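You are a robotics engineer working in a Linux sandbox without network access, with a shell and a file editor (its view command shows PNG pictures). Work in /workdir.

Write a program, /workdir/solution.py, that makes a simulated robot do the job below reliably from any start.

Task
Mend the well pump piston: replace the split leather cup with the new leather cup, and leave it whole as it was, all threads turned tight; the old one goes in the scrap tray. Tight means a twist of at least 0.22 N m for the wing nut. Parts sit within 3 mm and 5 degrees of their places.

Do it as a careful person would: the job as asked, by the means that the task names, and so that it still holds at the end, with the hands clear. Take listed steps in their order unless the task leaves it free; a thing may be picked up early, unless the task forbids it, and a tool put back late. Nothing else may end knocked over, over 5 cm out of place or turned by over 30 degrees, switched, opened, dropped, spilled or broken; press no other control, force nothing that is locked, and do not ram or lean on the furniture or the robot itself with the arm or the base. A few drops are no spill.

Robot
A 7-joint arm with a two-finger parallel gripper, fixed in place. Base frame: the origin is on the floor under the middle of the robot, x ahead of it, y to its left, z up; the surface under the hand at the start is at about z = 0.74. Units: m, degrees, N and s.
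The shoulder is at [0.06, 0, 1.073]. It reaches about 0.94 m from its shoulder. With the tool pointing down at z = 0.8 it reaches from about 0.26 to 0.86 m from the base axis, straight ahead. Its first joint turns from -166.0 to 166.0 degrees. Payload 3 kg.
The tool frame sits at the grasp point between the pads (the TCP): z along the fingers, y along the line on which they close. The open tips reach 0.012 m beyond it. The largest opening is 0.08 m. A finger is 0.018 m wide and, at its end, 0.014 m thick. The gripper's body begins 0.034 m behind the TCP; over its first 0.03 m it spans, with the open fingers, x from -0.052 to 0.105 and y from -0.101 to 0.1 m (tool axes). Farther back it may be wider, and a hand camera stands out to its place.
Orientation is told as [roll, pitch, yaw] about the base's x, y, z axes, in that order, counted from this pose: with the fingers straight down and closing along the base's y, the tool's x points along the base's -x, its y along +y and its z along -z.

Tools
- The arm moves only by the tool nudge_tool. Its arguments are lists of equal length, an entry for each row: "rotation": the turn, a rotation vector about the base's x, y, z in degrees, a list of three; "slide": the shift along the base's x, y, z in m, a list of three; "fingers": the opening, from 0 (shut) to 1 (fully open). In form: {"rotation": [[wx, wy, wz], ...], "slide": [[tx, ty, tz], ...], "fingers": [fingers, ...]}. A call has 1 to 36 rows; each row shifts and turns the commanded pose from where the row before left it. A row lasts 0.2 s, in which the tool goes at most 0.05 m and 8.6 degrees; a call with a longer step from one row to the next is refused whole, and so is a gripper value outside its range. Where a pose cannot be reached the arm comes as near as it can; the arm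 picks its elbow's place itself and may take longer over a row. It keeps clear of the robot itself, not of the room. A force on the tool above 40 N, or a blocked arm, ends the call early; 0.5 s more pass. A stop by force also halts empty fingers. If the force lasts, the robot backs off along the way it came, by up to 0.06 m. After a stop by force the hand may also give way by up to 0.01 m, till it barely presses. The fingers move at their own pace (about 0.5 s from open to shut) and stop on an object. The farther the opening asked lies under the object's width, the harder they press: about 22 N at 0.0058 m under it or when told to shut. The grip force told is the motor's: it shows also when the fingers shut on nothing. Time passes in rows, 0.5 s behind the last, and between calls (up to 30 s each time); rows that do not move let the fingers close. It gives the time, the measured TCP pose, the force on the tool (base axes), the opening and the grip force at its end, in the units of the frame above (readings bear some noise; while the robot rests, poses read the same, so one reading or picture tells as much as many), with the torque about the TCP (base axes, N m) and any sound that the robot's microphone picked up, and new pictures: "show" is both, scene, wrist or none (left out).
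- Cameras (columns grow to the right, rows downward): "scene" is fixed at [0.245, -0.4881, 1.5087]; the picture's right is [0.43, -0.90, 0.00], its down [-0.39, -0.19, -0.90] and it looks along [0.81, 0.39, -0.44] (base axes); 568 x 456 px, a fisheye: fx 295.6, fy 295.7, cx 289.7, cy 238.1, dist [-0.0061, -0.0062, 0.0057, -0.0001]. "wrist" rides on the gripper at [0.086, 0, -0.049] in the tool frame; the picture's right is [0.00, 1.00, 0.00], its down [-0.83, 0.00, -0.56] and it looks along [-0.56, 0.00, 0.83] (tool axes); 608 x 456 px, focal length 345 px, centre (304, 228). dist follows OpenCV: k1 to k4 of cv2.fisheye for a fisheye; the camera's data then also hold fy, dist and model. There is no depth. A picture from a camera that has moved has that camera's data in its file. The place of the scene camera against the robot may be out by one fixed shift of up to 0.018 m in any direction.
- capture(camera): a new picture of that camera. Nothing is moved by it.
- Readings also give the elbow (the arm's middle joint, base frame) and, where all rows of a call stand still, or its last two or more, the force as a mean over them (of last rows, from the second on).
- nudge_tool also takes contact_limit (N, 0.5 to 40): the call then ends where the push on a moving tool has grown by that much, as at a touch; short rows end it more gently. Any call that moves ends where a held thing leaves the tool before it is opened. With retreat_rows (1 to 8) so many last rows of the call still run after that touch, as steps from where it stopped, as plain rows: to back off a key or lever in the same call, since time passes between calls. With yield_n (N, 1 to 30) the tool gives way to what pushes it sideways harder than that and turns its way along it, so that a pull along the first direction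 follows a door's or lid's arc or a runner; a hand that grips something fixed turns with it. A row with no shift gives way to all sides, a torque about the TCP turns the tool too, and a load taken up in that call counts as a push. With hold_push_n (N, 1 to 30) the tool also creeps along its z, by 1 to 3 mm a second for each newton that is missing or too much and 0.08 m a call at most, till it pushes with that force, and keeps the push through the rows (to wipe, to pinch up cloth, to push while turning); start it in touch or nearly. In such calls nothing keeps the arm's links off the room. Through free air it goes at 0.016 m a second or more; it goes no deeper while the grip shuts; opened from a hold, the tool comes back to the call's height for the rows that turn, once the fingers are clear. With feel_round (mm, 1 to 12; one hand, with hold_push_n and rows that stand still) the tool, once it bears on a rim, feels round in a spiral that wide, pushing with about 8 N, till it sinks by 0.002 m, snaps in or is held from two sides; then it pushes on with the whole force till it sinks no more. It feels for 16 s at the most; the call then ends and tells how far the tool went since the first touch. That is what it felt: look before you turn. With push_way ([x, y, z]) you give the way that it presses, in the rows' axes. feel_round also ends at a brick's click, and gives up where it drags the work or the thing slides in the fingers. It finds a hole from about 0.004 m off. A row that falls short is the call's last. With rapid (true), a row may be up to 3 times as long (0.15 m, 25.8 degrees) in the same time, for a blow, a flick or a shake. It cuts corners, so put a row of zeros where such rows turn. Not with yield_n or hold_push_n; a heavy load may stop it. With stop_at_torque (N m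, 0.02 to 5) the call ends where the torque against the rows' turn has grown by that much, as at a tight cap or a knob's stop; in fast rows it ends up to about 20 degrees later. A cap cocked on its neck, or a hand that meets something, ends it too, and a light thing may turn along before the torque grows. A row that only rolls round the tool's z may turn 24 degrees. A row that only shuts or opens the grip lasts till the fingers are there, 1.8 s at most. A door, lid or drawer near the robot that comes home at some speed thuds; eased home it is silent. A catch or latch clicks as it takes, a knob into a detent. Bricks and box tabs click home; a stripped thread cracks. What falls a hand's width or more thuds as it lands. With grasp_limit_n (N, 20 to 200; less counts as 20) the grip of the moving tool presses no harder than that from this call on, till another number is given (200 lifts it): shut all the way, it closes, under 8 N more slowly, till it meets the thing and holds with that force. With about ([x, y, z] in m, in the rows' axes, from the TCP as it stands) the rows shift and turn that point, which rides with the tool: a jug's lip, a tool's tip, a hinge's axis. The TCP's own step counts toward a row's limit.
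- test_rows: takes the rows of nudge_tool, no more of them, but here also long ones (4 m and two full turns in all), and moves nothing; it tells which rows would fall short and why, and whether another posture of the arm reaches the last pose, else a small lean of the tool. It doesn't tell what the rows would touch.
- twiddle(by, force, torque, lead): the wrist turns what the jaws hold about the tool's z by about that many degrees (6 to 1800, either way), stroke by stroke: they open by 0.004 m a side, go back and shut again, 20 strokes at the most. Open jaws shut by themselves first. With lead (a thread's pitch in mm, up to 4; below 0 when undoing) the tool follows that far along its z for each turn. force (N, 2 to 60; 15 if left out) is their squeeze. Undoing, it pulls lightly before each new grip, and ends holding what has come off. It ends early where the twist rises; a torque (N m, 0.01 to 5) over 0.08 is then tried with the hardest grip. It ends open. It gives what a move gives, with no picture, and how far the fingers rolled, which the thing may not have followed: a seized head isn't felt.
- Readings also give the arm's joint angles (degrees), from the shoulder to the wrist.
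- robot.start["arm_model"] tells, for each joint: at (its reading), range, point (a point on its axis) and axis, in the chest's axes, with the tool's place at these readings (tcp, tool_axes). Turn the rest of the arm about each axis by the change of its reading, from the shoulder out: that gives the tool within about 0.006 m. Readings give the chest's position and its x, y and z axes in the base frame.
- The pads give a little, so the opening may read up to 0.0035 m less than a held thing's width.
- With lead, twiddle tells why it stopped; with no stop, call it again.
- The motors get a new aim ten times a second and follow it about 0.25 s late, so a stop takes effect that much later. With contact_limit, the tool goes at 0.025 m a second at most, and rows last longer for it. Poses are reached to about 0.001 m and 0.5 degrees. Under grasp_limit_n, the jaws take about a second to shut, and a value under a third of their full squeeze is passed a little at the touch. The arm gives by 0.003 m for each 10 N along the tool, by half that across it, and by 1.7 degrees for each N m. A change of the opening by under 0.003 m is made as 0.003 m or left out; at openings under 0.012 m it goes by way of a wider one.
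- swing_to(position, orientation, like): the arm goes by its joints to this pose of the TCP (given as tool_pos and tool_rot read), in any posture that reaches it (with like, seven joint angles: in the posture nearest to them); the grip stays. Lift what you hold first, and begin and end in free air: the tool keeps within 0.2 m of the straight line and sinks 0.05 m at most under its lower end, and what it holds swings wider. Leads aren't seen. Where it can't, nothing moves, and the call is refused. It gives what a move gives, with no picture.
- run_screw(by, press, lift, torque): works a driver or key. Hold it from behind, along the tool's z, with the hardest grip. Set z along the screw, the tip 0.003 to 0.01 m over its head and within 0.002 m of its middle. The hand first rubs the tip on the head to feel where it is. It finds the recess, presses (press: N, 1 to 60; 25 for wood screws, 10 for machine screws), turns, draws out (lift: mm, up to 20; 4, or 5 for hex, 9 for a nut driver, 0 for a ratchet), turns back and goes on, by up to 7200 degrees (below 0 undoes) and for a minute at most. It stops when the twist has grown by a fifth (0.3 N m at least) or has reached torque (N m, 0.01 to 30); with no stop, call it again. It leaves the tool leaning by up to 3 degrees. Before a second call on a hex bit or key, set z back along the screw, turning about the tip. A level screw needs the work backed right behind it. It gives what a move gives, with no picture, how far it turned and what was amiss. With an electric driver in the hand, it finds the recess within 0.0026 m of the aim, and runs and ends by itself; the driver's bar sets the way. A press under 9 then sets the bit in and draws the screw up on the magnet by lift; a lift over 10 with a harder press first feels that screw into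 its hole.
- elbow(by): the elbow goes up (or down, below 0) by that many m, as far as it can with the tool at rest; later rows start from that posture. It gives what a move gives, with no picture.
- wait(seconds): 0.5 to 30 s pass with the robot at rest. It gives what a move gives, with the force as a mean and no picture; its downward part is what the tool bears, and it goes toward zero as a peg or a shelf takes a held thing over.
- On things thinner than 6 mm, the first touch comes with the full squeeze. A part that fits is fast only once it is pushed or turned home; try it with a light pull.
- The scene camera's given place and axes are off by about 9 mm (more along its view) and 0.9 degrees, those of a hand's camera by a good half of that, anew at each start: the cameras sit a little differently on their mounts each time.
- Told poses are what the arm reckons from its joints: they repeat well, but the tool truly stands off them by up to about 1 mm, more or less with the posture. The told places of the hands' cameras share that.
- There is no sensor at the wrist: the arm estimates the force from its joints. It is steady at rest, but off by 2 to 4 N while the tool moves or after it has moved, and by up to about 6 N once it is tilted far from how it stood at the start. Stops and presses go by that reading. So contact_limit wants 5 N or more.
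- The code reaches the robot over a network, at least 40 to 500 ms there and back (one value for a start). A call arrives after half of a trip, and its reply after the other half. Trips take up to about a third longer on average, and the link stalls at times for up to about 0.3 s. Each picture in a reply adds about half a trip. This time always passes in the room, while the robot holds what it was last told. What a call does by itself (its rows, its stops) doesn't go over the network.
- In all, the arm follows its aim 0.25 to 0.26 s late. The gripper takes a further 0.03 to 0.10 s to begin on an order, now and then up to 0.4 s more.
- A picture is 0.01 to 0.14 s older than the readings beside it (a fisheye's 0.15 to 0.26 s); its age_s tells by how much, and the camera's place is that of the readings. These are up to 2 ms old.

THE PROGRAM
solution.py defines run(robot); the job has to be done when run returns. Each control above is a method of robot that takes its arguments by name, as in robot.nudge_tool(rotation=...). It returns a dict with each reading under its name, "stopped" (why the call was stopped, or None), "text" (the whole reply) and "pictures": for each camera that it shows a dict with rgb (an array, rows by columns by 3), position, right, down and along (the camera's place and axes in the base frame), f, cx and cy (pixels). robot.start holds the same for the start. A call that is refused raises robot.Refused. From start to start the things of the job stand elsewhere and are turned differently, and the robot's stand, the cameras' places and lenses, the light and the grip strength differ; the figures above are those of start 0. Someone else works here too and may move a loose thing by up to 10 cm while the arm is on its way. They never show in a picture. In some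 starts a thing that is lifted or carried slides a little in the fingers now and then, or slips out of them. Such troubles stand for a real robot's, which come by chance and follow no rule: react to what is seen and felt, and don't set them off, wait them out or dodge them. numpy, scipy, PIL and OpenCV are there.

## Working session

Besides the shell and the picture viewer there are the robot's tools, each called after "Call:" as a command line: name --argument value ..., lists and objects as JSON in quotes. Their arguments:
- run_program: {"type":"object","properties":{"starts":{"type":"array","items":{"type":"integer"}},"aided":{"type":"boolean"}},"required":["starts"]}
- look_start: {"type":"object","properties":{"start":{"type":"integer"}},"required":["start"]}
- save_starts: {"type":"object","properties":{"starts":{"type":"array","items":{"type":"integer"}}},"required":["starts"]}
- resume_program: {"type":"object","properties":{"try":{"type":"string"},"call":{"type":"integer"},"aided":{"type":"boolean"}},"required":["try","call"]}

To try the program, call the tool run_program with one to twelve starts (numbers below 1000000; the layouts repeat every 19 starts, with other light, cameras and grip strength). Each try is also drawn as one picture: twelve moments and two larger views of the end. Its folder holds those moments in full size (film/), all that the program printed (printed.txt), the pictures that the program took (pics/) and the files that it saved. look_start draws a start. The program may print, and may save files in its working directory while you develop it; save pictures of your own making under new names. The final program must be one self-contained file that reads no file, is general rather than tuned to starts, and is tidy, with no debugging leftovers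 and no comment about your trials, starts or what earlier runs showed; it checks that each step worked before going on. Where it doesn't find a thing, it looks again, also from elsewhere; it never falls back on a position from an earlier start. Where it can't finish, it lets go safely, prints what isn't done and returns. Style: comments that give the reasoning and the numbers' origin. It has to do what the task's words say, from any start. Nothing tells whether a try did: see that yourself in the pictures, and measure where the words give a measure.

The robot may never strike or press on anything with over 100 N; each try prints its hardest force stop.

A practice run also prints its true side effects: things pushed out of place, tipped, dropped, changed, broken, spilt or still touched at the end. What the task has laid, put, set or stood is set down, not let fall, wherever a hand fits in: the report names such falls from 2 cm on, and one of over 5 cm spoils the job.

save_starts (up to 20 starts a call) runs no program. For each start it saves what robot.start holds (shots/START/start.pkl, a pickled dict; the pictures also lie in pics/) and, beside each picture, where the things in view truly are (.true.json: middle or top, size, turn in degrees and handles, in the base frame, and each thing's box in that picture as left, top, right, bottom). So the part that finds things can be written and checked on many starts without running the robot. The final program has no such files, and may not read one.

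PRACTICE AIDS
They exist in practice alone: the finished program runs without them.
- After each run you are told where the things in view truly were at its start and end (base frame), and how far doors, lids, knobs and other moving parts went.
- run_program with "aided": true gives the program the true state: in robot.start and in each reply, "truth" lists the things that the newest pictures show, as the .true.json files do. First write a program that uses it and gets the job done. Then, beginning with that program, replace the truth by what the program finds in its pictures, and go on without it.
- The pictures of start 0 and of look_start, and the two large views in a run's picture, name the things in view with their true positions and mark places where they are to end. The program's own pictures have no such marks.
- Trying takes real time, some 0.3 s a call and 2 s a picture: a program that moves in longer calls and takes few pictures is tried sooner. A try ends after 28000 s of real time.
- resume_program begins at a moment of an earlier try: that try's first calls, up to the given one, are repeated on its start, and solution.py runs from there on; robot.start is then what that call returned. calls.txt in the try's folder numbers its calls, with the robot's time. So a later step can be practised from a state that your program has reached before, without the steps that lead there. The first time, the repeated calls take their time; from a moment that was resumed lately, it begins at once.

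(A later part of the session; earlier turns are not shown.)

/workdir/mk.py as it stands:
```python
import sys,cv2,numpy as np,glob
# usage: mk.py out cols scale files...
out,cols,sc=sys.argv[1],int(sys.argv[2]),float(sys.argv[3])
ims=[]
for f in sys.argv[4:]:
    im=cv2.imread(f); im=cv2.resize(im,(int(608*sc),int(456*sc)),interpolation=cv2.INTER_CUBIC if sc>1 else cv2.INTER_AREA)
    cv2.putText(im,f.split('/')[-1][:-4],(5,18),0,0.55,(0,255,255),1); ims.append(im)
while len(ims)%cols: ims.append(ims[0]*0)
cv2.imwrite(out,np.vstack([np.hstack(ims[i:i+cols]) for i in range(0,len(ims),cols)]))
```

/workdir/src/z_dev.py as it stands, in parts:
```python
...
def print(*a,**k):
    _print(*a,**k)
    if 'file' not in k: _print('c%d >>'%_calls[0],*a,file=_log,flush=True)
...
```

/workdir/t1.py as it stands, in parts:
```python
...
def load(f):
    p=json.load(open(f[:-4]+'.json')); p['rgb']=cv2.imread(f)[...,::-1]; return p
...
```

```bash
            face = foot + height * UP + (radius + shape.rings[1][1]) / 2 * circle(UP, 36)
            if view.has(shape.colour, face).mean() > 0.5:
                return score, foot
            scores[apart(places, foot) < 0.01] = 0
        return 0.0, None

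    def locate(self, part, views=()):
        """Find a part whose place is not known: in these views, on the rod, or around where it was."""
        def found(views):
            score, foot = max((self.spot(view, part, view.pos, 0.4) for view in views), key=lambda s: s[0])
            if score > 0.35:
                part.state, part.foot = "table", foot
            return score > 0.35

        if views and found(views):
            return
        near = self.piston if part.foot is None else self.on_table(part.foot)
        self.arm.opening = OPEN
        if part.state == "lost" and part.foot is not None and self.on_rod(part):
            part.state = "rod"
            return
        for height, away, ways in ((0.2, 0, [0]), (0.3, 0.12, [180, 60, -60]), (0.36, 0.3, [120, -120, 60, -60])):
            for way in ways:
                view = self.look_at(near + away * heading(azimuth(near) + way), height)
                self.note_tray(view)
                if found([view]):
                    return
        raise GiveUp(f"the {part.name} was not found")

    def on_rod(self, part):
        """Look whether the part sits in its place on the rod."""
        seat = self.piston + part.seat * UP
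        view = self.look_from(*self.pose_for(seat + (part.shape.grip + 0.07) * UP,
                                             azimuth(seat) + LEAN_YAW, LEAN))
        rings = [ring for ring in part.shape.rings if ring[1] > 0.008]  # the rod hides the bore
        score, _ = best_match(view, rings, seat, 0.002)
        self.trace("on_rod", part, score)
        return score > 0.35

    # ---- taking

    def take(self, part):
        if part.state == "lost":
            self.locate(part)
        if part.state != "rod":
            self.pick(part)
        elif part is self.nut:
            self.unscrew()
        else:
            self.lift_off(part)

    def close_on(self, part, foot):
        """Grip the upright part near foot, and measure where it sits in the hand."""
        if not self.arm.grip(part.shape.width, picture=True):
            self.arm.fingers(max(self.arm.gap, part.shape.width) + 0.012)
            self.arm.rise(0.04)
            raise Retry("the fingers missed it")
        if part.state != "rod":  # on the rod, it stays where it is
            view = self.view()
            _, foot = best_match(view, part.shape.rings, foot, 0.012)
            foot, _, share = fit_part(view, part.shape.rings, foot, UP, np.eye(3)[:2])
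            self.trace("gripped", part, share, foot)
        self.hold(part, foot)

    def hold(self, part, foot):
        self.held, part.state = part, "hand"
        self.held_foot, self.held_axis = (foot - self.arm.pos) @ self.arm.rot, UP @ self.arm.rot

    def lower_hand(self, pos, yaw, pitch):
        """From straight above, go down to a gripping pose."""
        self.arm.settle(np.array([pos[0], pos[1], self.arm.pos[2]]), yaw, pitch)
        if self.arm.touch(pos[2] - self.arm.pos[2], 10) and self.arm.pos[2] > pos[2] + 0.002:
            self.arm.rise(0.04)
            raise Retry("the hand met something on its way down")
        self.arm.settle(pos, yaw, pitch)

    def rod_yaw(self, part):
        """The hand's yaw at the rod. The follower is held from above, its palm clear of the leaflet."""
        return azimuth(self.piston) + (LEAN_YAW if part.shape.pitch else YAW_MAX)

    def lift_off(self, part):
        shape, seat = part.shape, self.piston + part.seat * UP
        pos, yaw, pitch = self.pose_for(seat + shape.grip * UP, self.rod_yaw(part), shape.pitch)
        self.arm.opening = shape.width + 0.016
        self.go(pos + 0.03 * UP, yaw, pitch)
        self.lower_hand(pos, yaw, pitch)
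        self.close_on(part, seat)
        if self.arm.touch(ROD_TOP - part.seat + 0.005, 15) and self.held_height() < ROD_TOP:
            self.slide_down(part)
            raise Retry("it stuck on the rod")

    def pick(self, part):
        """Take a part from the table. It is looked at last from just above, since it may have
        been moved. Where the hand does not fit at its usual lean, the part is first brought out."""
        shape = part.shape
        opening = self.arm.opening = shape.width + 0.012
        for _ in range(3):
            out = azimuth(part.foot)
            if part is self.nut:
                first = (part.yaw - out - YAW_MIN) % 180 + YAW_MIN
                options = [(-yaw / 900, yaw, 0) for yaw in (first, first + 180) if yaw <= YAW_MAX]
            else:
                options = [(abs(yaw - LEAN_YAW) / 400 + (pitch != shape.pitch) * (1 + abs(pitch) / 200), yaw, pitch)
                           for yaw in range(YAW_MIN, YAW_MAX + 1, 10) for pitch in (45, 30, 15, 0, -15)]
            pads = part.foot + shape.grip * UP
            pose = self.choose([(cost, self.pose_for(pads, out + yaw, pitch)) for cost, yaw, pitch in options],
                               hand_points(opening), part)
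            if pose is None:
                raise GiveUp(f"the hand cannot get at the {part.name}")
            pos, yaw, pitch = pose
            view = self.look_from(pos + 0.05 * UP, yaw, pitch)
            score, foot = self.spot(view, part, part.foot, 0.03)
            self.trace("spot", part, score, foot, yaw - out, pitch)
            if score < 0.4:
                part.state = "lost"
                raise Retry("it is not where it was")
            foot, _, _ = fit_part(view, shape.rings, foot, UP, np.eye(3)[:2])
            moved, part.foot = apart(foot, part.foot), foot
            if part is self.nut:
                part.yaw = wing_yaw(view, foot)
                correction = (part.yaw - yaw + 90) % 180 - 90
                moved, yaw = moved + 0.0002 * abs(correction), yaw + correction
            if moved < 0.004:
                break
        self.lower_hand(*self.pose_for(part.foot + shape.grip * UP, yaw, pitch))
        self.close_on(part, part.foot)

    # ---- putting

    def held_pitch(self):
        """The hand's lean at which the held part is upright."""
        return np.degrees(np.arctan2(self.held_axis[0], -self.held_axis[2]))

    def check_hold(self):
        """Measure anew how the part sits in the fingers. Returns whether it was made out."""
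        view, rings, rot = self.view(), self.held.shape.rings, self.arm.rot
        foot, axis = self.arm.pos + rot @ self.held_foot, rot @ self.held_axis
        new_foot, new_axis, share = fit_part(view, rings, foot, axis, rot.T, rot[:, 1])
        self.trace("hold", self.held, share, (new_foot - foot) * 1000, np.degrees(np.cross(axis, new_axis) @ rot[:, 1]))
        return share > 0.4

    def let_go(self, state):
        part, self.held = self.held, None
        part.state, part.foot = state, self.on_table(self.arm.pos + self.arm.rot @ self.held_foot)
        part.yaw = self.arm.pose[1]
        self.arm.fingers(part.shape.width + 0.01)

    def free_places(self):
        """Places to park a part, the best first: roomy, near the piston and easy to reach."""
        bench = self.bench
        taken = ~bench.free | (self.relief() > 0)
        if self.tray:
            taken |= bench.box(*self.tray, TRAY_SIZE + 0.06)
        if self.new.state == "table":
            taken |= apart(bench.points, self.new.foot) < 0.06
        room = cv2.distanceTransform((~taken).astype(np.uint8), cv2.DIST_L2, 5)[::8, ::8] * bench.CELL
        points = bench.points[::8, ::8]
        cost = (apart(points, self.piston) + 6 * np.maximum(0.09 - room, 0)
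                + 6 * np.maximum(np.abs(apart(points, 0) - 0.6) - 0.15, 0))
        return points[room > 0.045][np.argsort(cost[room > 0.045])]

    def park(self, part):
        pitch = self.held_pitch()
        for place in self.free_places()[:60:3]:
            pose = self.choose([(abs(yaw - LEAN_YAW) / 400, self.pose_with(place, azimuth(place) + yaw, pitch))
                                for yaw in range(80, 161, 20)], self.body())
            if pose:
                break
        else:
            raise GiveUp("there is no room on the table")
        self.go(pose[0] + 0.02 * UP, *pose[1:], picture=True)
        self.check_hold()
        if not self.arm.touch(-0.026) or self.held_height() > 0.012:
            raise Retry("it did not come to rest on the table")
        self.trace("parked", part, self.held_height())
        self.let_go("table")

    def scrap(self, part):
        """Set the part down in the tray. The hand is righted a little to clear the tray's rim,
        so the part touches with one side first and tips flat when let go."""
        for near, height in ([(self.tray[0], 0.2)] * 2 if self.tray else []) + [
                (self.piston + 0.25 * heading(azimuth(self.piston) + way), 0.36) for way in (-90, -150, 150, 90)]:
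            if self.note_tray(self.look_at(near, height)) and height < 0.3:
                break
        middle, out = self.tray[0], azimuth(self.tray[0])
        options = []
        for tip in (0, 10, 20, 30):
            foot = middle + (TRAY_FLOOR + part.shape.radius * np.sin(np.radians(tip))) * UP
            options += [(abs(yaw - LEAN_YAW) / 400 + tip / 50, self.pose_with(foot, out + yaw, self.held_pitch() - tip))
                        for yaw in range(YAW_MIN, YAW_MAX + 1, 10)]
        pose = self.choose(options, hand_points(part.shape.width + 0.01))
        if pose is None:
            raise GiveUp("the hand cannot get into the tray")
        self.trace("tray", part, middle, pose[1] - out, pose[2])
        self.go(pose[0] + 0.03 * UP, *pose[1:])
        if not self.arm.touch(-0.036) or self.arm.pos[2] > pose[0][2] + 0.01:
            raise Retry("it did not come to rest in the tray")
        self.let_go("tray")
        view = self.look_at(middle, 0.2)
        self.note_tray(view)
        inside = self.bench.points[self.bench.box(*self.tray, TRAY_SIZE - 0.01)] + 0.015 * UP
        self.trace("in tray", part, view.has("dark", inside).mean())
        if view.has("dark", inside).mean() < 0.1:  # the cup covers a fifth of the tray
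            part.state = "lost"
            raise Retry("it is not in the tray")

    def fit(self, part):
        """Bring the part over the rod and lower it into its place."""
        pitch = self.held_pitch()
        if abs(pitch - part.shape.pitch) > 7:
            self.park(part)
            self.pick(part)
            pitch = self.held_pitch()
        yaw = self.rod_yaw(part)
        self.go(*self.pose_with(self.piston + (ROD_TOP + 0.015) * UP, yaw, pitch), picture=True)
        self.check_hold()
        self.arm.settle(*self.pose_with(self.piston + (ROD_TOP + 0.006) * UP, yaw, pitch))
        if part is self.nut:
            self.start_thread()
            self.tighten()
        else:
            self.slide_down(part)
            if not self.on_rod(part):
                part.state = "lost"
                raise Retry("it is not in its place")

    def slide_down(self, part):
        """Lower the held part to its seat and let go. If it bears on the rod's end, feel for the bore."""
        for _ in range(3):
            self.arm.touch(part.seat - self.held_height() - 0.004)
            self.trace("down", part, self.held_height() - part.seat)
            if self.held_height() < part.seat + 0.002:
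                self.let_go("rod")
                return
            self.arm.send([], rest=2, hold_push_n=8, feel_round=4, push_way=[0, 0, -1])
        raise Retry("it does not go down the rod")

    # ---- the wing nut
    # It is gripped by its hub with the wings across the fingers and turned half a turn at a time.
    # When the hub slips under load, the wings come to bear on the fingers and carry the twist.

    def look_at_nut(self):
        """Measure the height of the nut on the rod and the direction of its wings."""
        view, nut = self.view(), self.nut
        heights = nut.seat + np.arange(-0.001, 0.015, 0.001)
        foot = self.piston + max(heights, key=lambda h: best_match(view, NUT.rings, self.piston + h * UP, 0.0008)[0]) * UP
        foot, _, share = fit_part(view, NUT.rings, foot, UP, [UP, self.arm.rot[:, 1]])
        if share < 0.4:
            nut.state = "lost"
            raise Retry("it is not on the rod")
        nut.foot, nut.yaw = self.piston + (foot[2] - self.piston[2]) * UP, wing_yaw(view, foot)
        self.trace("nut", nut, share, foot[2] - self.piston[2], (nut.yaw - self.arm.pose[1] + 90) % 180 - 90)

    def grip_nut(self, lowest_yaw):
        """Swing the open hand to where it lies across the wings, from this yaw on, and shut it."""
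        def pose():
            yaw = out + lowest_yaw + (self.nut.yaw - out - lowest_yaw) % 180
            return self.pose_for(self.nut.foot + NUT.grip * UP, yaw, 0)

        def swing(picture):
            pos, yaw, _ = pose()
            now = self.arm.pose[1]
            self.arm.follow([(pos, y, 0) for y in np.linspace(now, yaw, int(abs(yaw - now) / 7.5) + 2)[1:]],
                            rest=2, picture=picture)

        out = azimuth(self.piston)
        self.arm.fingers(OPEN)
        swing(True)
        self.look_at_nut()
        swing(False)
        self.arm.settle(*pose())
        if not self.arm.grip(NUT.width):
            self.arm.fingers(OPEN)
            raise Retry("the fingers missed its hub")

    def stroke(self, to_yaw, per_row, **options):
        """Turn the gripped nut until the hand has this yaw. Returns False if the twist stopped it."""
        before = self.arm.pose[1]
        done = self.arm.screw(azimuth(self.piston) + to_yaw - before, per_row, **options)
        self.nut.yaw += self.arm.pose[1] - before
        self.nut.foot = self.nut.foot + (self.arm.pose[1] - before) / 360 * THREAD * UP
        return done

    def nut_is_free(self):
        """Pull lightly: a nut on the thread holds the hand back."""
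        before = self.arm.pos[2]
        self.arm.touch(0.005)
        return self.arm.pos[2] > before + 0.003

    def unscrew(self):
        nut, out = self.nut, azimuth(self.piston)
        self.arm.opening = OPEN
        pos, yaw, _ = self.pose_for(nut.foot + NUT.grip * UP, out + YAW_MIN + (nut.yaw - out - YAW_MIN) % 180, 0)
        self.go(pos + 0.03 * UP, yaw, 0)
        self.lower_hand(pos, yaw, 0)
        for _ in range(20):  # the thread above the nut is six turns long
            self.grip_nut(YAW_MIN)
            self.stroke(135, 10, stop_at_torque=3)
            self.hold(nut, nut.foot)
            if self.nut_is_free():
                return
            self.held, nut.state = None, "rod"
        raise GiveUp("the wing nut does not come off")

    def start_thread(self):
        """Turn the nut on the rod's end under a light push until it holds against a pull."""
        self.arm.touch(-0.013)
        self.trace("nut down", self.nut, self.held_height() - ROD_TOP)
        self.nut.foot, self.nut.yaw = self.piston + self.held_height() * UP, self.arm.pose[1]
        self.stroke(YAW_MIN, 8, hold_push_n=6, stop_at_torque=0.8)
        self.trace("nut turned", self.nut, self.held_height() - ROD_TOP)
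        if self.nut_is_free():
            raise Retry("the thread did not catch")
        self.held, self.nut.state = None, "rod"

    def tighten(self):
        """Run the nut down and twist it to about three times the 0.22 N m asked, because the
        torque reading errs by 0.1 to 0.2 N m."""
        for _ in range(24):
            self.grip_nut(YAW_MAX - 180)
            seated = self.nut.foot[2] - self.piston[2] < self.nut.seat + THREAD
            if self.stroke(-45, 5 if seated else 10, stop_at_torque=0.55):
                continue
            self.arm.send([], rest=2)
            held = self.arm.twist
            self.arm.fingers(OPEN, picture=True)
            twist = held - self.arm.twist
            self.look_at_nut()
            self.trace("twist", self.nut, twist, held)
            if twist > 0.5:
                if self.nut.foot[2] - self.piston[2] > self.nut.seat + 0.0015:
                    raise Retry("it jams before it is home")
                return
        raise GiveUp("the wing nut does not get tight")

    def trace(self, *a):
        pass


def run(robot):
    job = Job(robot)
    try:
        job.do()
        print("Done: the new cup is in, the wing nut is tight and the split cup is in the tray.")
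    except (GiveUp, Retry, robot.Refused) as why:
        print(f"Not finished: {why}. Still to do:", ", ".join(f"{verb} {part.name}" for part, _, verb in job.steps))
    job.leave()
E
cat > src/z_dev.py <<'E'


# ---- development wrapper
import pickle as _pk
_N={'wing nut':'wing nut','follower':'piston follower','upper cup':'leather cup','new cup':'leather cup','spacer':'brass spacer','split cup':'split leather cup'}
def _fmt(x):
    if isinstance(x,np.ndarray): return str(np.round(x,4 if np.abs(x).max()<1 and np.abs(x).max()>0.4 else 1).tolist())
    if isinstance(x,(float,np.floating)): return '%.4g'%round(float(x),4)
    return str(x)
_log=open('log.txt','w'); _calls=[0]
def _trace(self,tag,part,*a):
    t=''
    c=[x for x in self.arm.reply.get('truth') or [] if x['name']==_N[part.name]]
    if c:
        x=min(c,key=lambda x:np.linalg.norm(np.array(x['centre'])-self.arm.pos)); t=' TRUE %s tilt %s yaw %s'%(x['centre'],x.get('tilt'),x.get('yaw'))
    print('c%d t%.0f'%(_calls[0],self.arm.reply['clock']),tag,part.name,*map(_fmt,a),t,file=_log,flush=True)
Job.trace=_trace
_run=run; _print=print
def print(*a,**k):
    _print(*a,**k)
    if 'file' not in k: _print('c%d >>'%_calls[0],*a,file=_log,flush=True)
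class _R:
    def __init__(s,r): s.r=r; s.start=r.start; s.Refused=r.Refused
    def test_rows(s,**k): _calls[0]+=1; return s.r.test_rows(**k)
    def nudge_tool(s,**k):
        _calls[0]+=1; o=s.r.nudge_tool(**k)
        if o['stopped'] and not any(x in k for x in ('contact_limit','stop_at_torque')) or (o['stopped'] and 'left' in str(o['stopped'])): _print('c%d STOP'%_calls[0],str(o['stopped'])[:150],o['tool_pos'],file=_log,flush=True)
        if o.get('pictures'): _pk.dump({q:w for q,w in o.items() if q!='pictures'},open('r%03d.pkl'%_calls[0],'wb'))
        return o
def run(robot):
    _run(_R(robot))
E
cat > build.sh <<'E'
#!/bin/bash
cd /workdir; cat src/a_head.py src/b_vision.py src/c_arm.py src/d_bench.py src/e_job.py > core.py
if [ "$1" = final ]; then cp core.py solution.py; else cat core.py src/z_dev.py > solution.py; fi
python -c "import ast;ast.parse(open('/workdir/solution.py').read())"
E
chmod +x build.sh; ./build.sh; python -m pyflakes core.py 2>&1 | head; wc -l core.py
```

```text
python3.13: No module named pyflakes
1088 core.py
```

Call:
run_program --starts '[0,13,11]' --aided true

```text
start 0: the program ran to its end; ended at 316 s after 105 calls; force stops 0; side effects: none; picture: runs/015_start0/film.png
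truly, at the start (base frame, m): leather cup middle [0.34, 0.348, 0.749], turned -173.0 degrees; brass spacer middle [0.541, 0.371, 0.832], turned -45.0 degrees; leather cup middle [0.541, 0.371, 0.859], turned -45.0 degrees; piston follower middle [0.541, 0.371, 0.867], turned -45.0 degrees; wing nut middle [0.541, 0.371, 0.893], turned -45.0 degrees; split leather cup middle [0.541, 0.371, 0.819], turned -45.0 degrees; scrap tray top [0.805, 0.196, 0.744], turned -56.0 degrees
truly, at the end (base frame, m): leather cup middle [0.34, 0.348, 0.749], turned -173.0 degrees; brass spacer middle [0.541, 0.371, 0.832], turned -45.0 degrees; leather cup middle [0.541, 0.371, 0.859], turned -45.0 degrees; piston follower middle [0.541, 0.371, 0.867], turned -45.0 degrees; wing nut middle [0.492, 0.262, 0.753], turned -80.0 degrees; split leather cup middle [0.541, 0.371, 0.819], turned -45.0 degrees; scrap tray top [0.805, 0.196, 0.744], turned -56.0 degrees; leaflet middle [0.707, 0.537, 0.873], turned -47.0 degrees
take off the wing nut: it slipped out of the fingers; trying again
Not finished: the hand cannot get at the wing nut. Still to do: take off the wing nut, take off the follower, take off the upper cup, take off the spacer, scrap the split cup, fit the new cup, fit the spacer, fit the upper cup, fit the follower, fit the wing nut

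start 13: the program ran to its end; ended at 548 s after 178 calls; force stops 0; side effects: none; picture: runs/015_start13/film.png
truly, at the start (base frame, m): leather cup middle [0.494, -0.43, 0.749], turned -89.0 degrees; brass spacer middle [0.442, -0.399, 0.832], turned -135.0 degrees; leather cup middle [0.442, -0.399, 0.859], turned -135.0 degrees; piston follower middle [0.442, -0.399, 0.867], turned -135.0 degrees; wing nut middle [0.442, -0.399, 0.893], turned -135.0 degrees; split leather cup middle [0.442, -0.399, 0.819], turned -135.0 degrees; scrap tray top [0.276, -0.462, 0.744], turned -99.0 degrees; scrap tray middle [0.276, -0.462, 0.752], turned -99.0 degrees
truly, at the end (base frame, m): leather cup middle [0.494, -0.43, 0.749], turned -89.0 degrees; brass spacer middle [0.463, -0.2, 0.758], turned -116.0 degrees; leather cup middle [0.642, -0.339, 0.749], turned -100.0 degrees; piston follower middle [0.541, -0.28, 0.753], turned -180.0 degrees; wing nut middle [0.381, -0.28, 0.753], turned -93.0 degrees; split leather cup middle [0.641, -0.219, 0.749], turned -109.0 degrees; scrap tray top [0.276, -0.463, 0.744], turned -99.0 degrees; leaflet middle [0.647, -0.569, 0.873], turned -144.0 degrees
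scrap the split cup: it did not come to rest in the tray; trying again
scrap the split cup: it is not where it was; trying again
scrap the split cup: it is not where it was; trying again
scrap the split cup: it is not where it was; trying again
Not finished: the split cup was not found. Still to do: scrap the split cup, fit the new cup, fit the spacer, fit the upper cup, fit the follower, fit the wing nut

start 11: the program ran to its end; ended at 982 s after 426 calls; force stops 0; side effects: none; picture: runs/015_start11/film.png
truly, at the start (base frame, m): leather cup middle [0.481, 0.233, 0.749], turned 153.0 degrees; brass spacer middle [0.576, 0.406, 0.832], turned -45.0 degrees; leather cup middle [0.576, 0.406, 0.859], turned -45.0 degrees; piston follower middle [0.576, 0.406, 0.867], turned -45.0 degrees; wing nut middle [0.576, 0.406, 0.893], turned -45.0 degrees; split leather cup middle [0.576, 0.406, 0.819], turned -45.0 degrees; scrap tray top [0.641, 0.173, 0.744], turned -41.0 degrees
truly, at the end (base frame, m): leather cup middle [0.577, 0.406, 0.819], turned 163.0 degrees; brass spacer middle [0.576, 0.407, 0.832], turned -30.0 degrees; leather cup middle [0.576, 0.407, 0.859], turned -48.0 degrees; piston follower middle [0.577, 0.406, 0.867], turned -41.0 degrees; wing nut middle [0.576, 0.406, 0.893], turned -127.0 degrees; split leather cup middle [0.647, 0.167, 0.753], turned -116.0 degrees; scrap tray top [0.641, 0.173, 0.744], turned -41.0 degrees; leaflet middle [0.677, 0.584, 0.873], turned -61.0 degrees; scrap tray middle [0.641, 0.173, 0.752], turned -41.0 degrees
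fit the spacer: it is not where it was; trying again
Not finished: the wing nut does not get tight. Still to do: fit the wing nut
```

```bash
cd /workdir && cut -c1-150 runs/015_start0/log.txt | tail -12; echo; cut -c1-170 runs/015_start13/log.txt | tail -24; echo; cut -c1-170 runs/015_start11/log.txt | tail -n +13 | head -75
```

```text
c49 t157 nut wing nut 0.7917 0.1439 -0.1508  TRUE [0.541, 0.371, 0.896] tilt 0 yaw -11.0
c55 t175 nut wing nut 0.7778 0.1444 -1.649  TRUE [0.541, 0.371, 0.897] tilt 0 yaw 167.0
c61 t193 nut wing nut 0.7708 0.1454 -0.7347  TRUE [0.541, 0.371, 0.898] tilt 0 yaw -12.0
c69 t214 nut wing nut 0.7708 0.1465 -0.8417  TRUE [0.541, 0.371, 0.899] tilt 0 yaw 169.0
c75 t232 nut wing nut 0.75 0.1473 0.0744  TRUE [0.541, 0.371, 0.9] tilt 0 yaw -11.0
c83 t253 nut wing nut 0.7778 0.148 -0.3444  TRUE [0.541, 0.371, 0.901] tilt 0 yaw 169.0
c89 t271 nut wing nut 0.7708 0.1491 -0.1838  TRUE [0.541, 0.371, 0.902] tilt 0 yaw -11.0
c95 t289 nut wing nut 0.7708 0.1501 -0.4243  TRUE [0.541, 0.371, 0.902] tilt 0 yaw 169.0
c101 STOP stopped in row 12: the held thing left the tool; the commanded pose is now the measured one [0.4848, 0.258, 0.8008]
c101 >> take off the wing nut: it slipped out of the fingers; trying again
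c102 t307 on_rod wing nut 0.1316  TRUE [0.492, 0.262, 0.753] tilt 0 yaw -80.0
c103 >> Not finished: the hand cannot get at the wing nut. Still to do: take off the wing nut, take off the follower, take off the upper cup, take off

c87 t260 nut wing nut 0.8056 0.1492 -1.465  TRUE [0.442, -0.399, 0.902] tilt 0 yaw -86.0
c93 t278 nut wing nut 0.7639 0.1501 -0.4813  TRUE [0.442, -0.399, 0.902] tilt 0 yaw 95.0
c99 t292 hold wing nut 0.7986 [-0.6, 1.3, -1.0] -0.2124  TRUE [0.382, -0.279, 0.772] tilt 0 yaw -93.0
c100 t294 parked wing nut 0.0005  TRUE [0.381, -0.28, 0.753] tilt 0 yaw -93.0
c108 t315 hold follower 0.7639 [-1.2, -1.6, 0.4] 0.4543  TRUE [0.541, -0.279, 0.773] tilt 0 yaw -180.0
c109 t317 parked follower 0.0002  TRUE [0.54, -0.28, 0.753] tilt 0 yaw -180.0
c120 t342 hold upper cup 0.8713 [-0.5904, 0.6383, -0.1473] -0.1743  TRUE [0.642, -0.339, 0.769] tilt 1 yaw -100.0
c121 t345 parked upper cup -0.0003  TRUE [0.643, -0.339, 0.749] tilt 0 yaw -100.0
c133 t375 hold spacer 0.6774 [-1.5, 9.3, -0.4] -14.98  TRUE [0.462, -0.199, 0.778] tilt 1 yaw -116.0
c134 t378 parked spacer -0.0001  TRUE [0.462, -0.199, 0.758] tilt 0 yaw -116.0
c142 t399 tray split cup [0.2745, -0.4635, 0.74] 90 24.9  TRUE [0.301, -0.412, 0.932] tilt 1 yaw -151.0
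c144 >> scrap the split cup: it did not come to rest in the tray; trying again
c147 t416 hold split cup 0.3393 [-0.5, 1.1, 0.8] 0.6514  TRUE [0.641, -0.22, 0.768] tilt 10 yaw -110.0
c148 t418 parked split cup -0.0008  TRUE [0.641, -0.22, 0.749] tilt 0 yaw -109.0
c151 t423 spot split cup 0.301 [0.6438, -0.2202, 0.74] 120 45  TRUE [0.641, -0.219, 0.749] tilt 0 yaw -109.0
c151 >> scrap the split cup: it is not where it was; trying again
c152 t428 on_rod split cup 0.1217  TRUE [0.641, -0.219, 0.749] tilt 0 yaw -109.0
c159 t460 spot split cup 0.2852 [0.6357, -0.2193, 0.74] 120 45  TRUE [0.641, -0.219, 0.749] tilt 0 yaw -109.0
c159 >> scrap the split cup: it is not where it was; trying again
c160 t465 on_rod split cup 0.0958  TRUE [0.641, -0.219, 0.749] tilt 0 yaw -109.0
c167 t497 spot split cup 0.2957 [0.6431, -0.2198, 0.74] 120 45  TRUE [0.641, -0.219, 0.749] tilt 0 yaw -109.0
c167 >> scrap the split cup: it is not where it was; trying again
c168 t502 on_rod split cup 0.1039  TRUE [0.641, -0.219, 0.749] tilt 0 yaw -109.0
c176 >> Not finished: the split cup was not found. Still to do: scrap the split cup, fit the new cup, fit the spacer, fit the upper cup, fit the follower, fit the wing nu

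c117 t293 hold wing nut 0.8125 [-0.6536, 0.5864, -0.8466] -1.25  TRUE [0.435, 0.386, 0.772] tilt 0 yaw -18.0
c118 t296 parked wing nut 0.0006  TRUE [0.436, 0.386, 0.753] tilt 0 yaw -18.0
c129 t318 hold follower 0.7778 [1.3, 1.0, 0.6] 0.5314  TRUE [0.456, 0.508, 0.773] tilt 1 yaw -92.0
c130 t321 parked follower -0.0002  TRUE [0.456, 0.508, 0.753] tilt 0 yaw -90.0
c141 t344 hold upper cup 0.8596 [-0.0919, 0.432, 0.3647] -0.1229  TRUE [0.336, 0.467, 0.77] tilt 0 yaw -26.0
c142 t347 parked upper cup -0  TRUE [0.336, 0.468, 0.749] tilt 0 yaw -26.0
c154 t373 hold spacer 0.624 [-7.9, 3.1, -0.5] -13.91  TRUE [0.336, 0.307, 0.779] tilt 2 yaw -36.0
c155 t375 parked spacer -0.0002  TRUE [0.336, 0.308, 0.758] tilt 0 yaw -35.0
c162 t396 tray split cup [0.6481, 0.1682, 0.74] 70 24.8  TRUE [0.601, 0.213, 0.934] tilt 1 yaw -65.0
c166 t408 in tray split cup 0.2144  TRUE [0.647, 0.167, 0.753] tilt 0 yaw -116.0
c168 t412 spot new cup 0.8422 [0.4804, 0.2347, 0.74] 120 45  TRUE [0.481, 0.233, 0.749] tilt 0 yaw 153.0
c171 t419 gripped new cup 0.883 [0.481, 0.2352, 0.74]  TRUE [0.481, 0.234, 0.749] tilt 0 yaw 153.0
c172 t423 hold new cup 0.8012 [0.4545, 0.0641, 0.2309] 0.4337  TRUE [0.577, 0.407, 0.918] tilt 0 yaw 163.0
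c176 t434 down new cup -0.0001  TRUE [0.577, 0.406, 0.819] tilt 0 yaw 163.0
c178 t437 on_rod new cup 0.8049  TRUE [0.577, 0.406, 0.819] tilt 0 yaw 163.0
c180 t442 spot spacer 0 None 120 45  TRUE [0.35, 0.394, 0.758] tilt 0 yaw -36.0
c180 >> fit the spacer: it is not where it was; trying again
c181 t446 on_rod spacer 0.2136 
c184 t455 spot spacer 0.8288 [0.3501, 0.3951, 0.74] 100 45  TRUE [0.35, 0.394, 0.758] tilt 0 yaw -36.0
c187 t462 gripped spacer 0.544 [0.3512, 0.396, 0.74]  TRUE [0.35, 0.395, 0.758] tilt 0 yaw -37.0
c188 t466 hold spacer 0.568 [-4.5, 2.0, -1.1] -7.6  TRUE [0.576, 0.407, 0.926] tilt 0 yaw -30.0
c190 t474 down spacer 0.0005  TRUE [0.576, 0.407, 0.832] tilt 0 yaw -30.0
c192 t478 on_rod spacer 0.7961  TRUE [0.576, 0.407, 0.832] tilt 0 yaw -30.0
c194 t482 spot upper cup 0.8378 [0.336, 0.4689, 0.74] 120 45  TRUE [0.336, 0.468, 0.749] tilt 0 yaw -26.0
c201 t493 gripped upper cup 0.883 [0.3367, 0.4705, 0.74]  TRUE [0.337, 0.469, 0.749] tilt 0 yaw -26.0
c202 t499 hold upper cup 0.8412 [-0.767, 0.1152, 0.1147] -0.726  TRUE [0.576, 0.406, 0.918] tilt 0 yaw -48.0
c204 t504 down upper cup 0.0003  TRUE [0.576, 0.407, 0.859] tilt 0 yaw -48.0
c206 t508 on_rod upper cup 0.8252  TRUE [0.576, 0.407, 0.859] tilt 0 yaw -48.0
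c208 t512 spot follower 0.5864 [0.4568, 0.509, 0.74] 120 0  TRUE [0.456, 0.508, 0.753] tilt 0 yaw -90.0
c213 t521 gripped follower 0.6435 [0.4563, 0.5113, 0.74]  TRUE [0.456, 0.51, 0.753] tilt 0 yaw -90.0
c214 t525 hold follower 0.7824 [2.8, 1.8, 0.9] 0.2435  TRUE [0.577, 0.407, 0.921] tilt 0 yaw -42.0
c219 t534 down follower 0.0006  TRUE [0.577, 0.407, 0.867] tilt 1 yaw -41.0
c221 t540 on_rod follower 0.49  TRUE [0.577, 0.406, 0.867] tilt 0 yaw -41.0
c223 t544 spot wing nut 0.5511 [0.4349, 0.3879, 0.74] 120.4 0  TRUE [0.436, 0.386, 0.753] tilt 0 yaw -18.0
c228 t553 gripped wing nut 0.7847 [0.4345, 0.3896, 0.74]  TRUE [0.436, 0.388, 0.753] tilt 0 yaw -18.0
c229 t557 hold wing nut 0.7847 [2.2, 1.3, 0.8] -0.3227  TRUE [0.578, 0.408, 0.922] tilt 0 yaw 35.0
c234 t563 nut down wing nut -0.0006  TRUE [0.579, 0.408, 0.906] tilt 1 yaw 35.0
c235 t570 nut turned wing nut -0.0044  TRUE [0.576, 0.406, 0.902] tilt 0 yaw 127.0
c238 t580 nut wing nut 0.625 0.1501 1.358  TRUE [0.576, 0.406, 0.902] tilt 0 yaw 127.0
c246 t598 nut wing nut 0.5 0.1496 -0.9216  TRUE [0.576, 0.406, 0.902] tilt 0 yaw -11.0
c254 t616 nut wing nut 0.5417 0.1486 0.2094  TRUE [0.576, 0.406, 0.901] tilt 0 yaw 170.0
c263 t636 nut wing nut 0.5625 0.1479 0.5845  TRUE [0.576, 0.406, 0.9] tilt 0 yaw -9.0
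c268 t652 nut wing nut 0.5278 0.147 0.4134  TRUE [0.576, 0.406, 0.899] tilt 0 yaw 171.0
c273 t668 nut wing nut 0.5347 0.1459 0.2631  TRUE [0.576, 0.406, 0.898] tilt 0 yaw -10.0
c278 t683 nut wing nut 0.5278 0.1451 -0.2133  TRUE [0.576, 0.406, 0.897] tilt 0 yaw 171.0
c283 t698 nut wing nut 0.5972 0.1446 0.2509  TRUE [0.576, 0.406, 0.897] tilt 0 yaw -10.0
c291 t716 nut wing nut 0.5486 0.1432 0.5248  TRUE [0.576, 0.406, 0.896] tilt 0 yaw 171.0
c296 t733 nut wing nut 0.5625 0.1427 -0.8386  TRUE [0.576, 0.406, 0.895] tilt 0 yaw -10.0
c301 t748 nut wing nut 0.5486 0.1417 0.0281  TRUE [0.576, 0.406, 0.894] tilt 0 yaw 171.0
c311 t774 nut wing nut 0.5347 0.1408 1.48  TRUE [0.576, 0.406, 0.893] tilt 0 yaw -9.0
c320 t792 nut wing nut 0.4444 0.1403 44.59  TRUE [0.576, 0.406, 0.893] tilt 0 yaw -108.0
c320 t792 twist wing nut -0.33 -0.46  TRUE [0.576, 0.406, 0.893] tilt 0 yaw -108.0
c322 t796 nut wing nut 0.5694 0.1402 7.451  TRUE [0.576, 0.406, 0.893] tilt 0 yaw -108.0
c330 t810 nut wing nut 0.5556 0.1403 43.61  TRUE [0.576, 0.406, 0.893] tilt 0 yaw -108.0
c330 t810 twist wing nut -0.05 -0.12  TRUE [0.576, 0.406, 0.893] tilt 0 yaw -108.0
c332 t814 nut wing nut 0.5903 0.1403 19.02  TRUE [0.576, 0.406, 0.893] tilt 0 yaw -108.0
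c337 t825 nut wing nut 0.5069 0.1404 46.5  TRUE [0.576, 0.406, 0.893] tilt 0 yaw -111.0
c337 t825 twist wing nut -0.01 0.03  TRUE [0.576, 0.406, 0.893] tilt 0 yaw -111.0
c339 t829 nut wing nut 0.6181 0.1403 -2.637  TRUE [0.576, 0.406, 0.893] tilt 0 yaw -111.0
c348 t843 nut wing nut 0.5278 0.1403 46.19  TRUE [0.576, 0.406, 0.893] tilt 0 yaw -114.0
c348 t843 twist wing nut -0.03 -0.18  TRUE [0.576, 0.406, 0.893] tilt 0 yaw -114.0
c350 t847 nut wing nut 0.5347 0.1404 -5.89  TRUE [0.576, 0.406, 0.893] tilt 0 yaw -114.0
c359 t861 nut wing nut 0.5139 0.1402 43.24  TRUE [0.576, 0.406, 0.893] tilt 0 yaw -117.0
c359 t861 twist wing nut 0.01 -0.04  TRUE [0.576, 0.406, 0.893] tilt 0 yaw -117.0
c361 t865 nut wing nut 0.6319 0.1403 -1.489  TRUE [0.576, 0.406, 0.893] tilt 0 yaw -117.0
c367 t876 nut wing nut 0.5139 0.1404 43.92  TRUE [0.576, 0.406, 0.893] tilt 0 yaw -119.0
c367 t876 twist wing nut -0.08 -0.27  TRUE [0.576, 0.406, 0.893] tilt 0 yaw -119.0
c369 t880 nut wing nut 0.625 0.1406 -3.692  TRUE [0.576, 0.406, 0.893] tilt 0 yaw -119.0
c374 t889 nut wing nut 0.5972 0.1406 44.59  TRUE [0.576, 0.406, 0.893] tilt 0 yaw -120.0
c374 t889 twist wing nut 0.05 -0.21  TRUE [0.576, 0.406, 0.893] tilt 0 yaw -120.0
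c376 t893 nut wing nut 0.6042 0.1405 -2.177  TRUE [0.576, 0.406, 0.893] tilt 0 yaw -120.0
c381 t902 nut wing nut 0.6042 0.1401 47.86  TRUE [0.576, 0.406, 0.893] tilt 0 yaw -121.0
c381 t902 twist wing nut -0.07 -0.14  TRUE [0.576, 0.406, 0.893] tilt 0 yaw -121.0
c383 t906 nut wing nut 0.5972 0.1402 -5.914  TRUE [0.576, 0.406, 0.893] tilt 0 yaw -121.0
c392 t920 nut wing nut 0.625 0.1405 49.85  TRUE [0.576, 0.406, 0.893] tilt 0 yaw -123.0
```

```bash
cd /workdir && ls runs/015_start13/pics | tail -12 | tr '\n' ' '; python mk.py a.png 3 0.8 runs/015_start13/pics/{151,153}_wrist.png runs/015_start0/pics/103_wrist.png runs/015_start11/pics/{188,214,229}_wrist.png; grep -n "" runs/015_start0/calls.txt | sed -n '97,104p' | cut -c1-250; python - <<'E'
import pickle
r=pickle.load(open('/workdir/runs/015_start0/r103.pkl','rb')); print(r['truth'])
E
```

```text
208_wrist.json 208_wrist.png 209_wrist.json 209_wrist.png 210_wrist.json 210_wrist.png 212_wrist.json 212_wrist.png 213_wrist.json 213_wrist.png 214_wrist.json 214_wrist.png 97:97 292.8 s nudge_tool
98:98 297.4 s nudge_tool
99:99 298.9 s nudge_tool
100:100 299.3 s test_rows
101:101 302.6 s nudge_tool
102:102 307.4 s nudge_tool
103:103 310.9 s nudge_tool
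104:104 313.2 s nudge_tool
[{'name': 'leather cup', 'centre': [0.34, 0.348, 0.749], 'size': [0.057, 0.056, 0.018], 'yaw': -173.0, 'tilt': 0, 'foot_top_z': [0.74, 0.758]}, {'name': 'brass spacer', 'centre': [0.541, 0.371, 0.832], 'size': [0.047, 0.047, 0.036], 'yaw': -45.0, 'tilt': 0, 'foot_top_z': [0.814, 0.85]}, {'name': 'leather cup', 'centre': [0.541, 0.371, 0.859], 'size': [0.057, 0.056, 0.018], 'yaw': -45.0, 'tilt': 0, 'foot_top_z': [0.85, 0.868]}, {'name': 'piston follower', 'centre': [0.541, 0.371, 0.867], 'size': [0.047, 0.047, 0.026], 'yaw': -45.0, 'tilt': 0, 'foot_top_z': [0.854, 0.88]}, {'name': 'wing nut', 'centre': [0.492, 0.262, 0.753], 'size': [0.053, 0.024, 0.026], 'yaw': -80.0, 'tilt': 0, 'foot_top_z': [0.74, 0.766]}, {'name': 'split leather cup', 'centre': [0.541, 0.371, 0.819], 'size': [0.057, 0.056, 0.018], 'yaw': -45.0, 'tilt': 0, 'foot_top_z': [0.81, 0.828]}, {'name': 'scrap tray', 'top': [0.805, 0.196, 0.744], 'size': [0.124, 0.104], 'yaw': -56.0}, {'name': 'leaflet', 'centre': [0.707, 0.537, 0.873], 'size': [0.42, 0.193, 0.265], 'yaw': -47.0, 'tilt': 0, 'foot_top_z': [0.74, 1.005]}, {'name': 'scrap tray', 'centre': [0.805, 0.196, 0.752], 'size': [0.13, 0.11, 0.025], 'yaw': -56.0, 'tilt': 0, 'foot_top_z': [0.74, 0.765]}][ WARN:0@0.009] global loadsave.cpp:275 findDecoder imread_('runs/015_start13/pics/151_wrist.png'): can't open/read file: check file path/integrity
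Traceback (most recent call last):
  File "/workdir/mk.py", line 6, in <module>
    im=cv2.imread(f); im=cv2.resize(im,(int(608*sc),int(456*sc)),interpolation=cv2.INTER_CUBIC if sc>1 else cv2.INTER_AREA)
                         ~~~~~~~~~~^^^^^^^^^^^^^^^^^^^^^^^^^^^^^^^^^^^^^^^^^^^^^^^^^^^^^^^^^^^^^^^^^^^^^^^^^^^^^^^^^^^^^^^^
cv2.error: OpenCV(4.12.0) /io/opencv/modules/imgproc/src/resize.cpp:4208: error: (-215:Assertion failed) !ssize.empty() in function 'resize'
```

View /workdir/a.png

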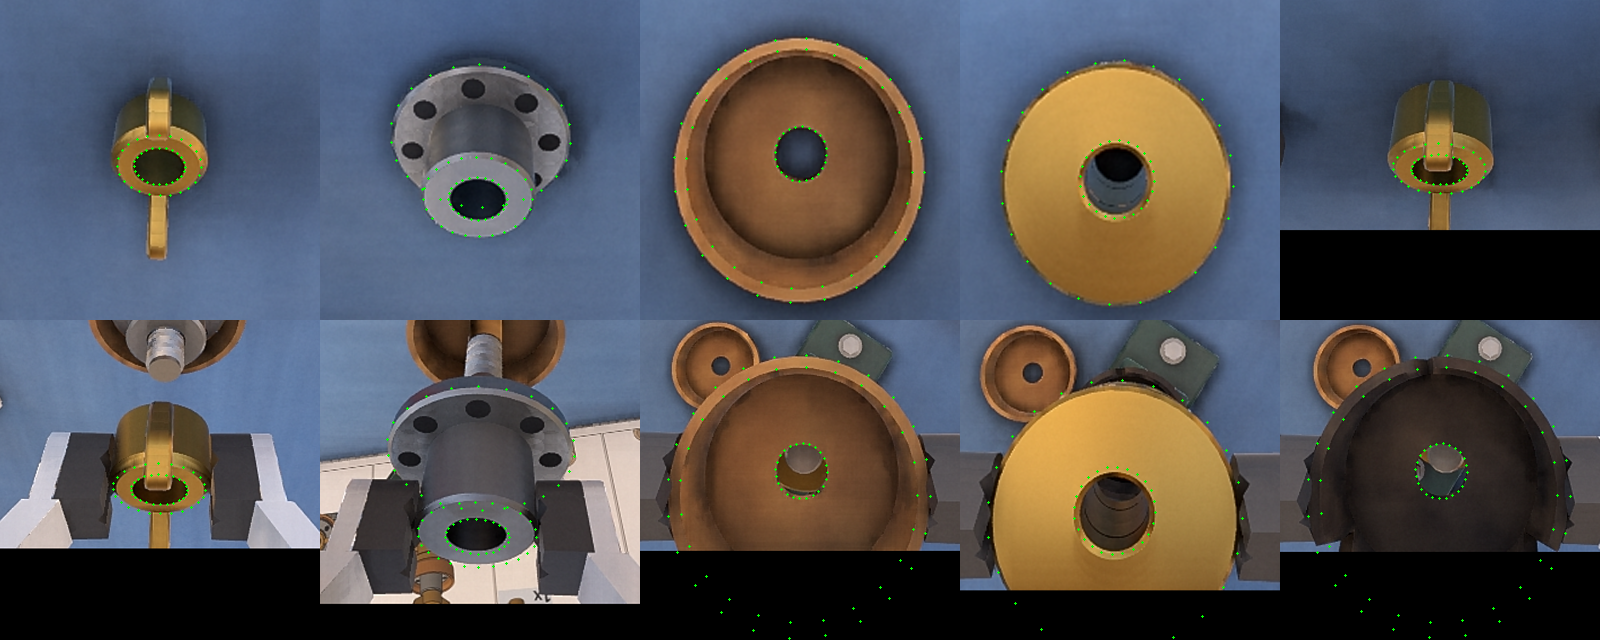

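```bash
cd /workdir && df -h . | tail -1 && du -sh runs && cat > dev.py <<'E'
import glob,json,pickle,cv2,sys,numpy as np
def calls(run): return sorted(int(f.split('/r')[-1][:-4]) for f in glob.glob(f'runs/{run}/r[0-9]*.pkl'))
def load(run,c):
    cs=calls(run); ps=sorted(glob.glob(f'runs/{run}/pics/*_wrist.png'),key=lambda f:int(f.split('/')[-1].split('_')[0]))
    ps=ps[len(ps)-len(cs):]
    c=max(x for x in cs if x<=c)
    r=pickle.load(open(f'runs/{run}/r{c:03d}.pkl','rb')); f=ps[cs.index(c)]
    p=json.load(open(f[:-4]+'.json')); p['rgb']=cv2.imread(f)[...,::-1].copy(); r['pictures']={'wrist':p}; r['call']=c
    return r
def montage(ims,cols,out='a.png'):
    ims=list(ims)
    while len(ims)%cols: ims.append(ims[0]*0)
    cv2.imwrite(out,np.vstack([np.hstack(ims[i:i+cols]) for i in range(0,len(ims),cols)]))
if __name__=='__main__':
    cols,sc=int(sys.argv[1]),float(sys.argv[2]); ims=[]
    for a in sys.argv[3:]:
        run,cs=a.split(':')
        for c in cs.split(','):
            r=load(run,int(c)); im=cv2.resize(r['pictures']['wrist']['rgb'][...,::-1],None,fx=sc,fy=sc,interpolation=cv2.INTER_AREA if sc<1 else cv2.INTER_CUBIC)
            cv2.putText(im,f"{run} c{r['call']}",(4,16),0,0.5,(0,255,255),1); ims.append(im)
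    montage(ims,cols)
E
python dev.py 3 0.8 015_start13:151,153 015_start0:103 015_start11:188,214,229
```

```text
/dev/vda        252G  1.8G   80G   3% /
407M	runs
```

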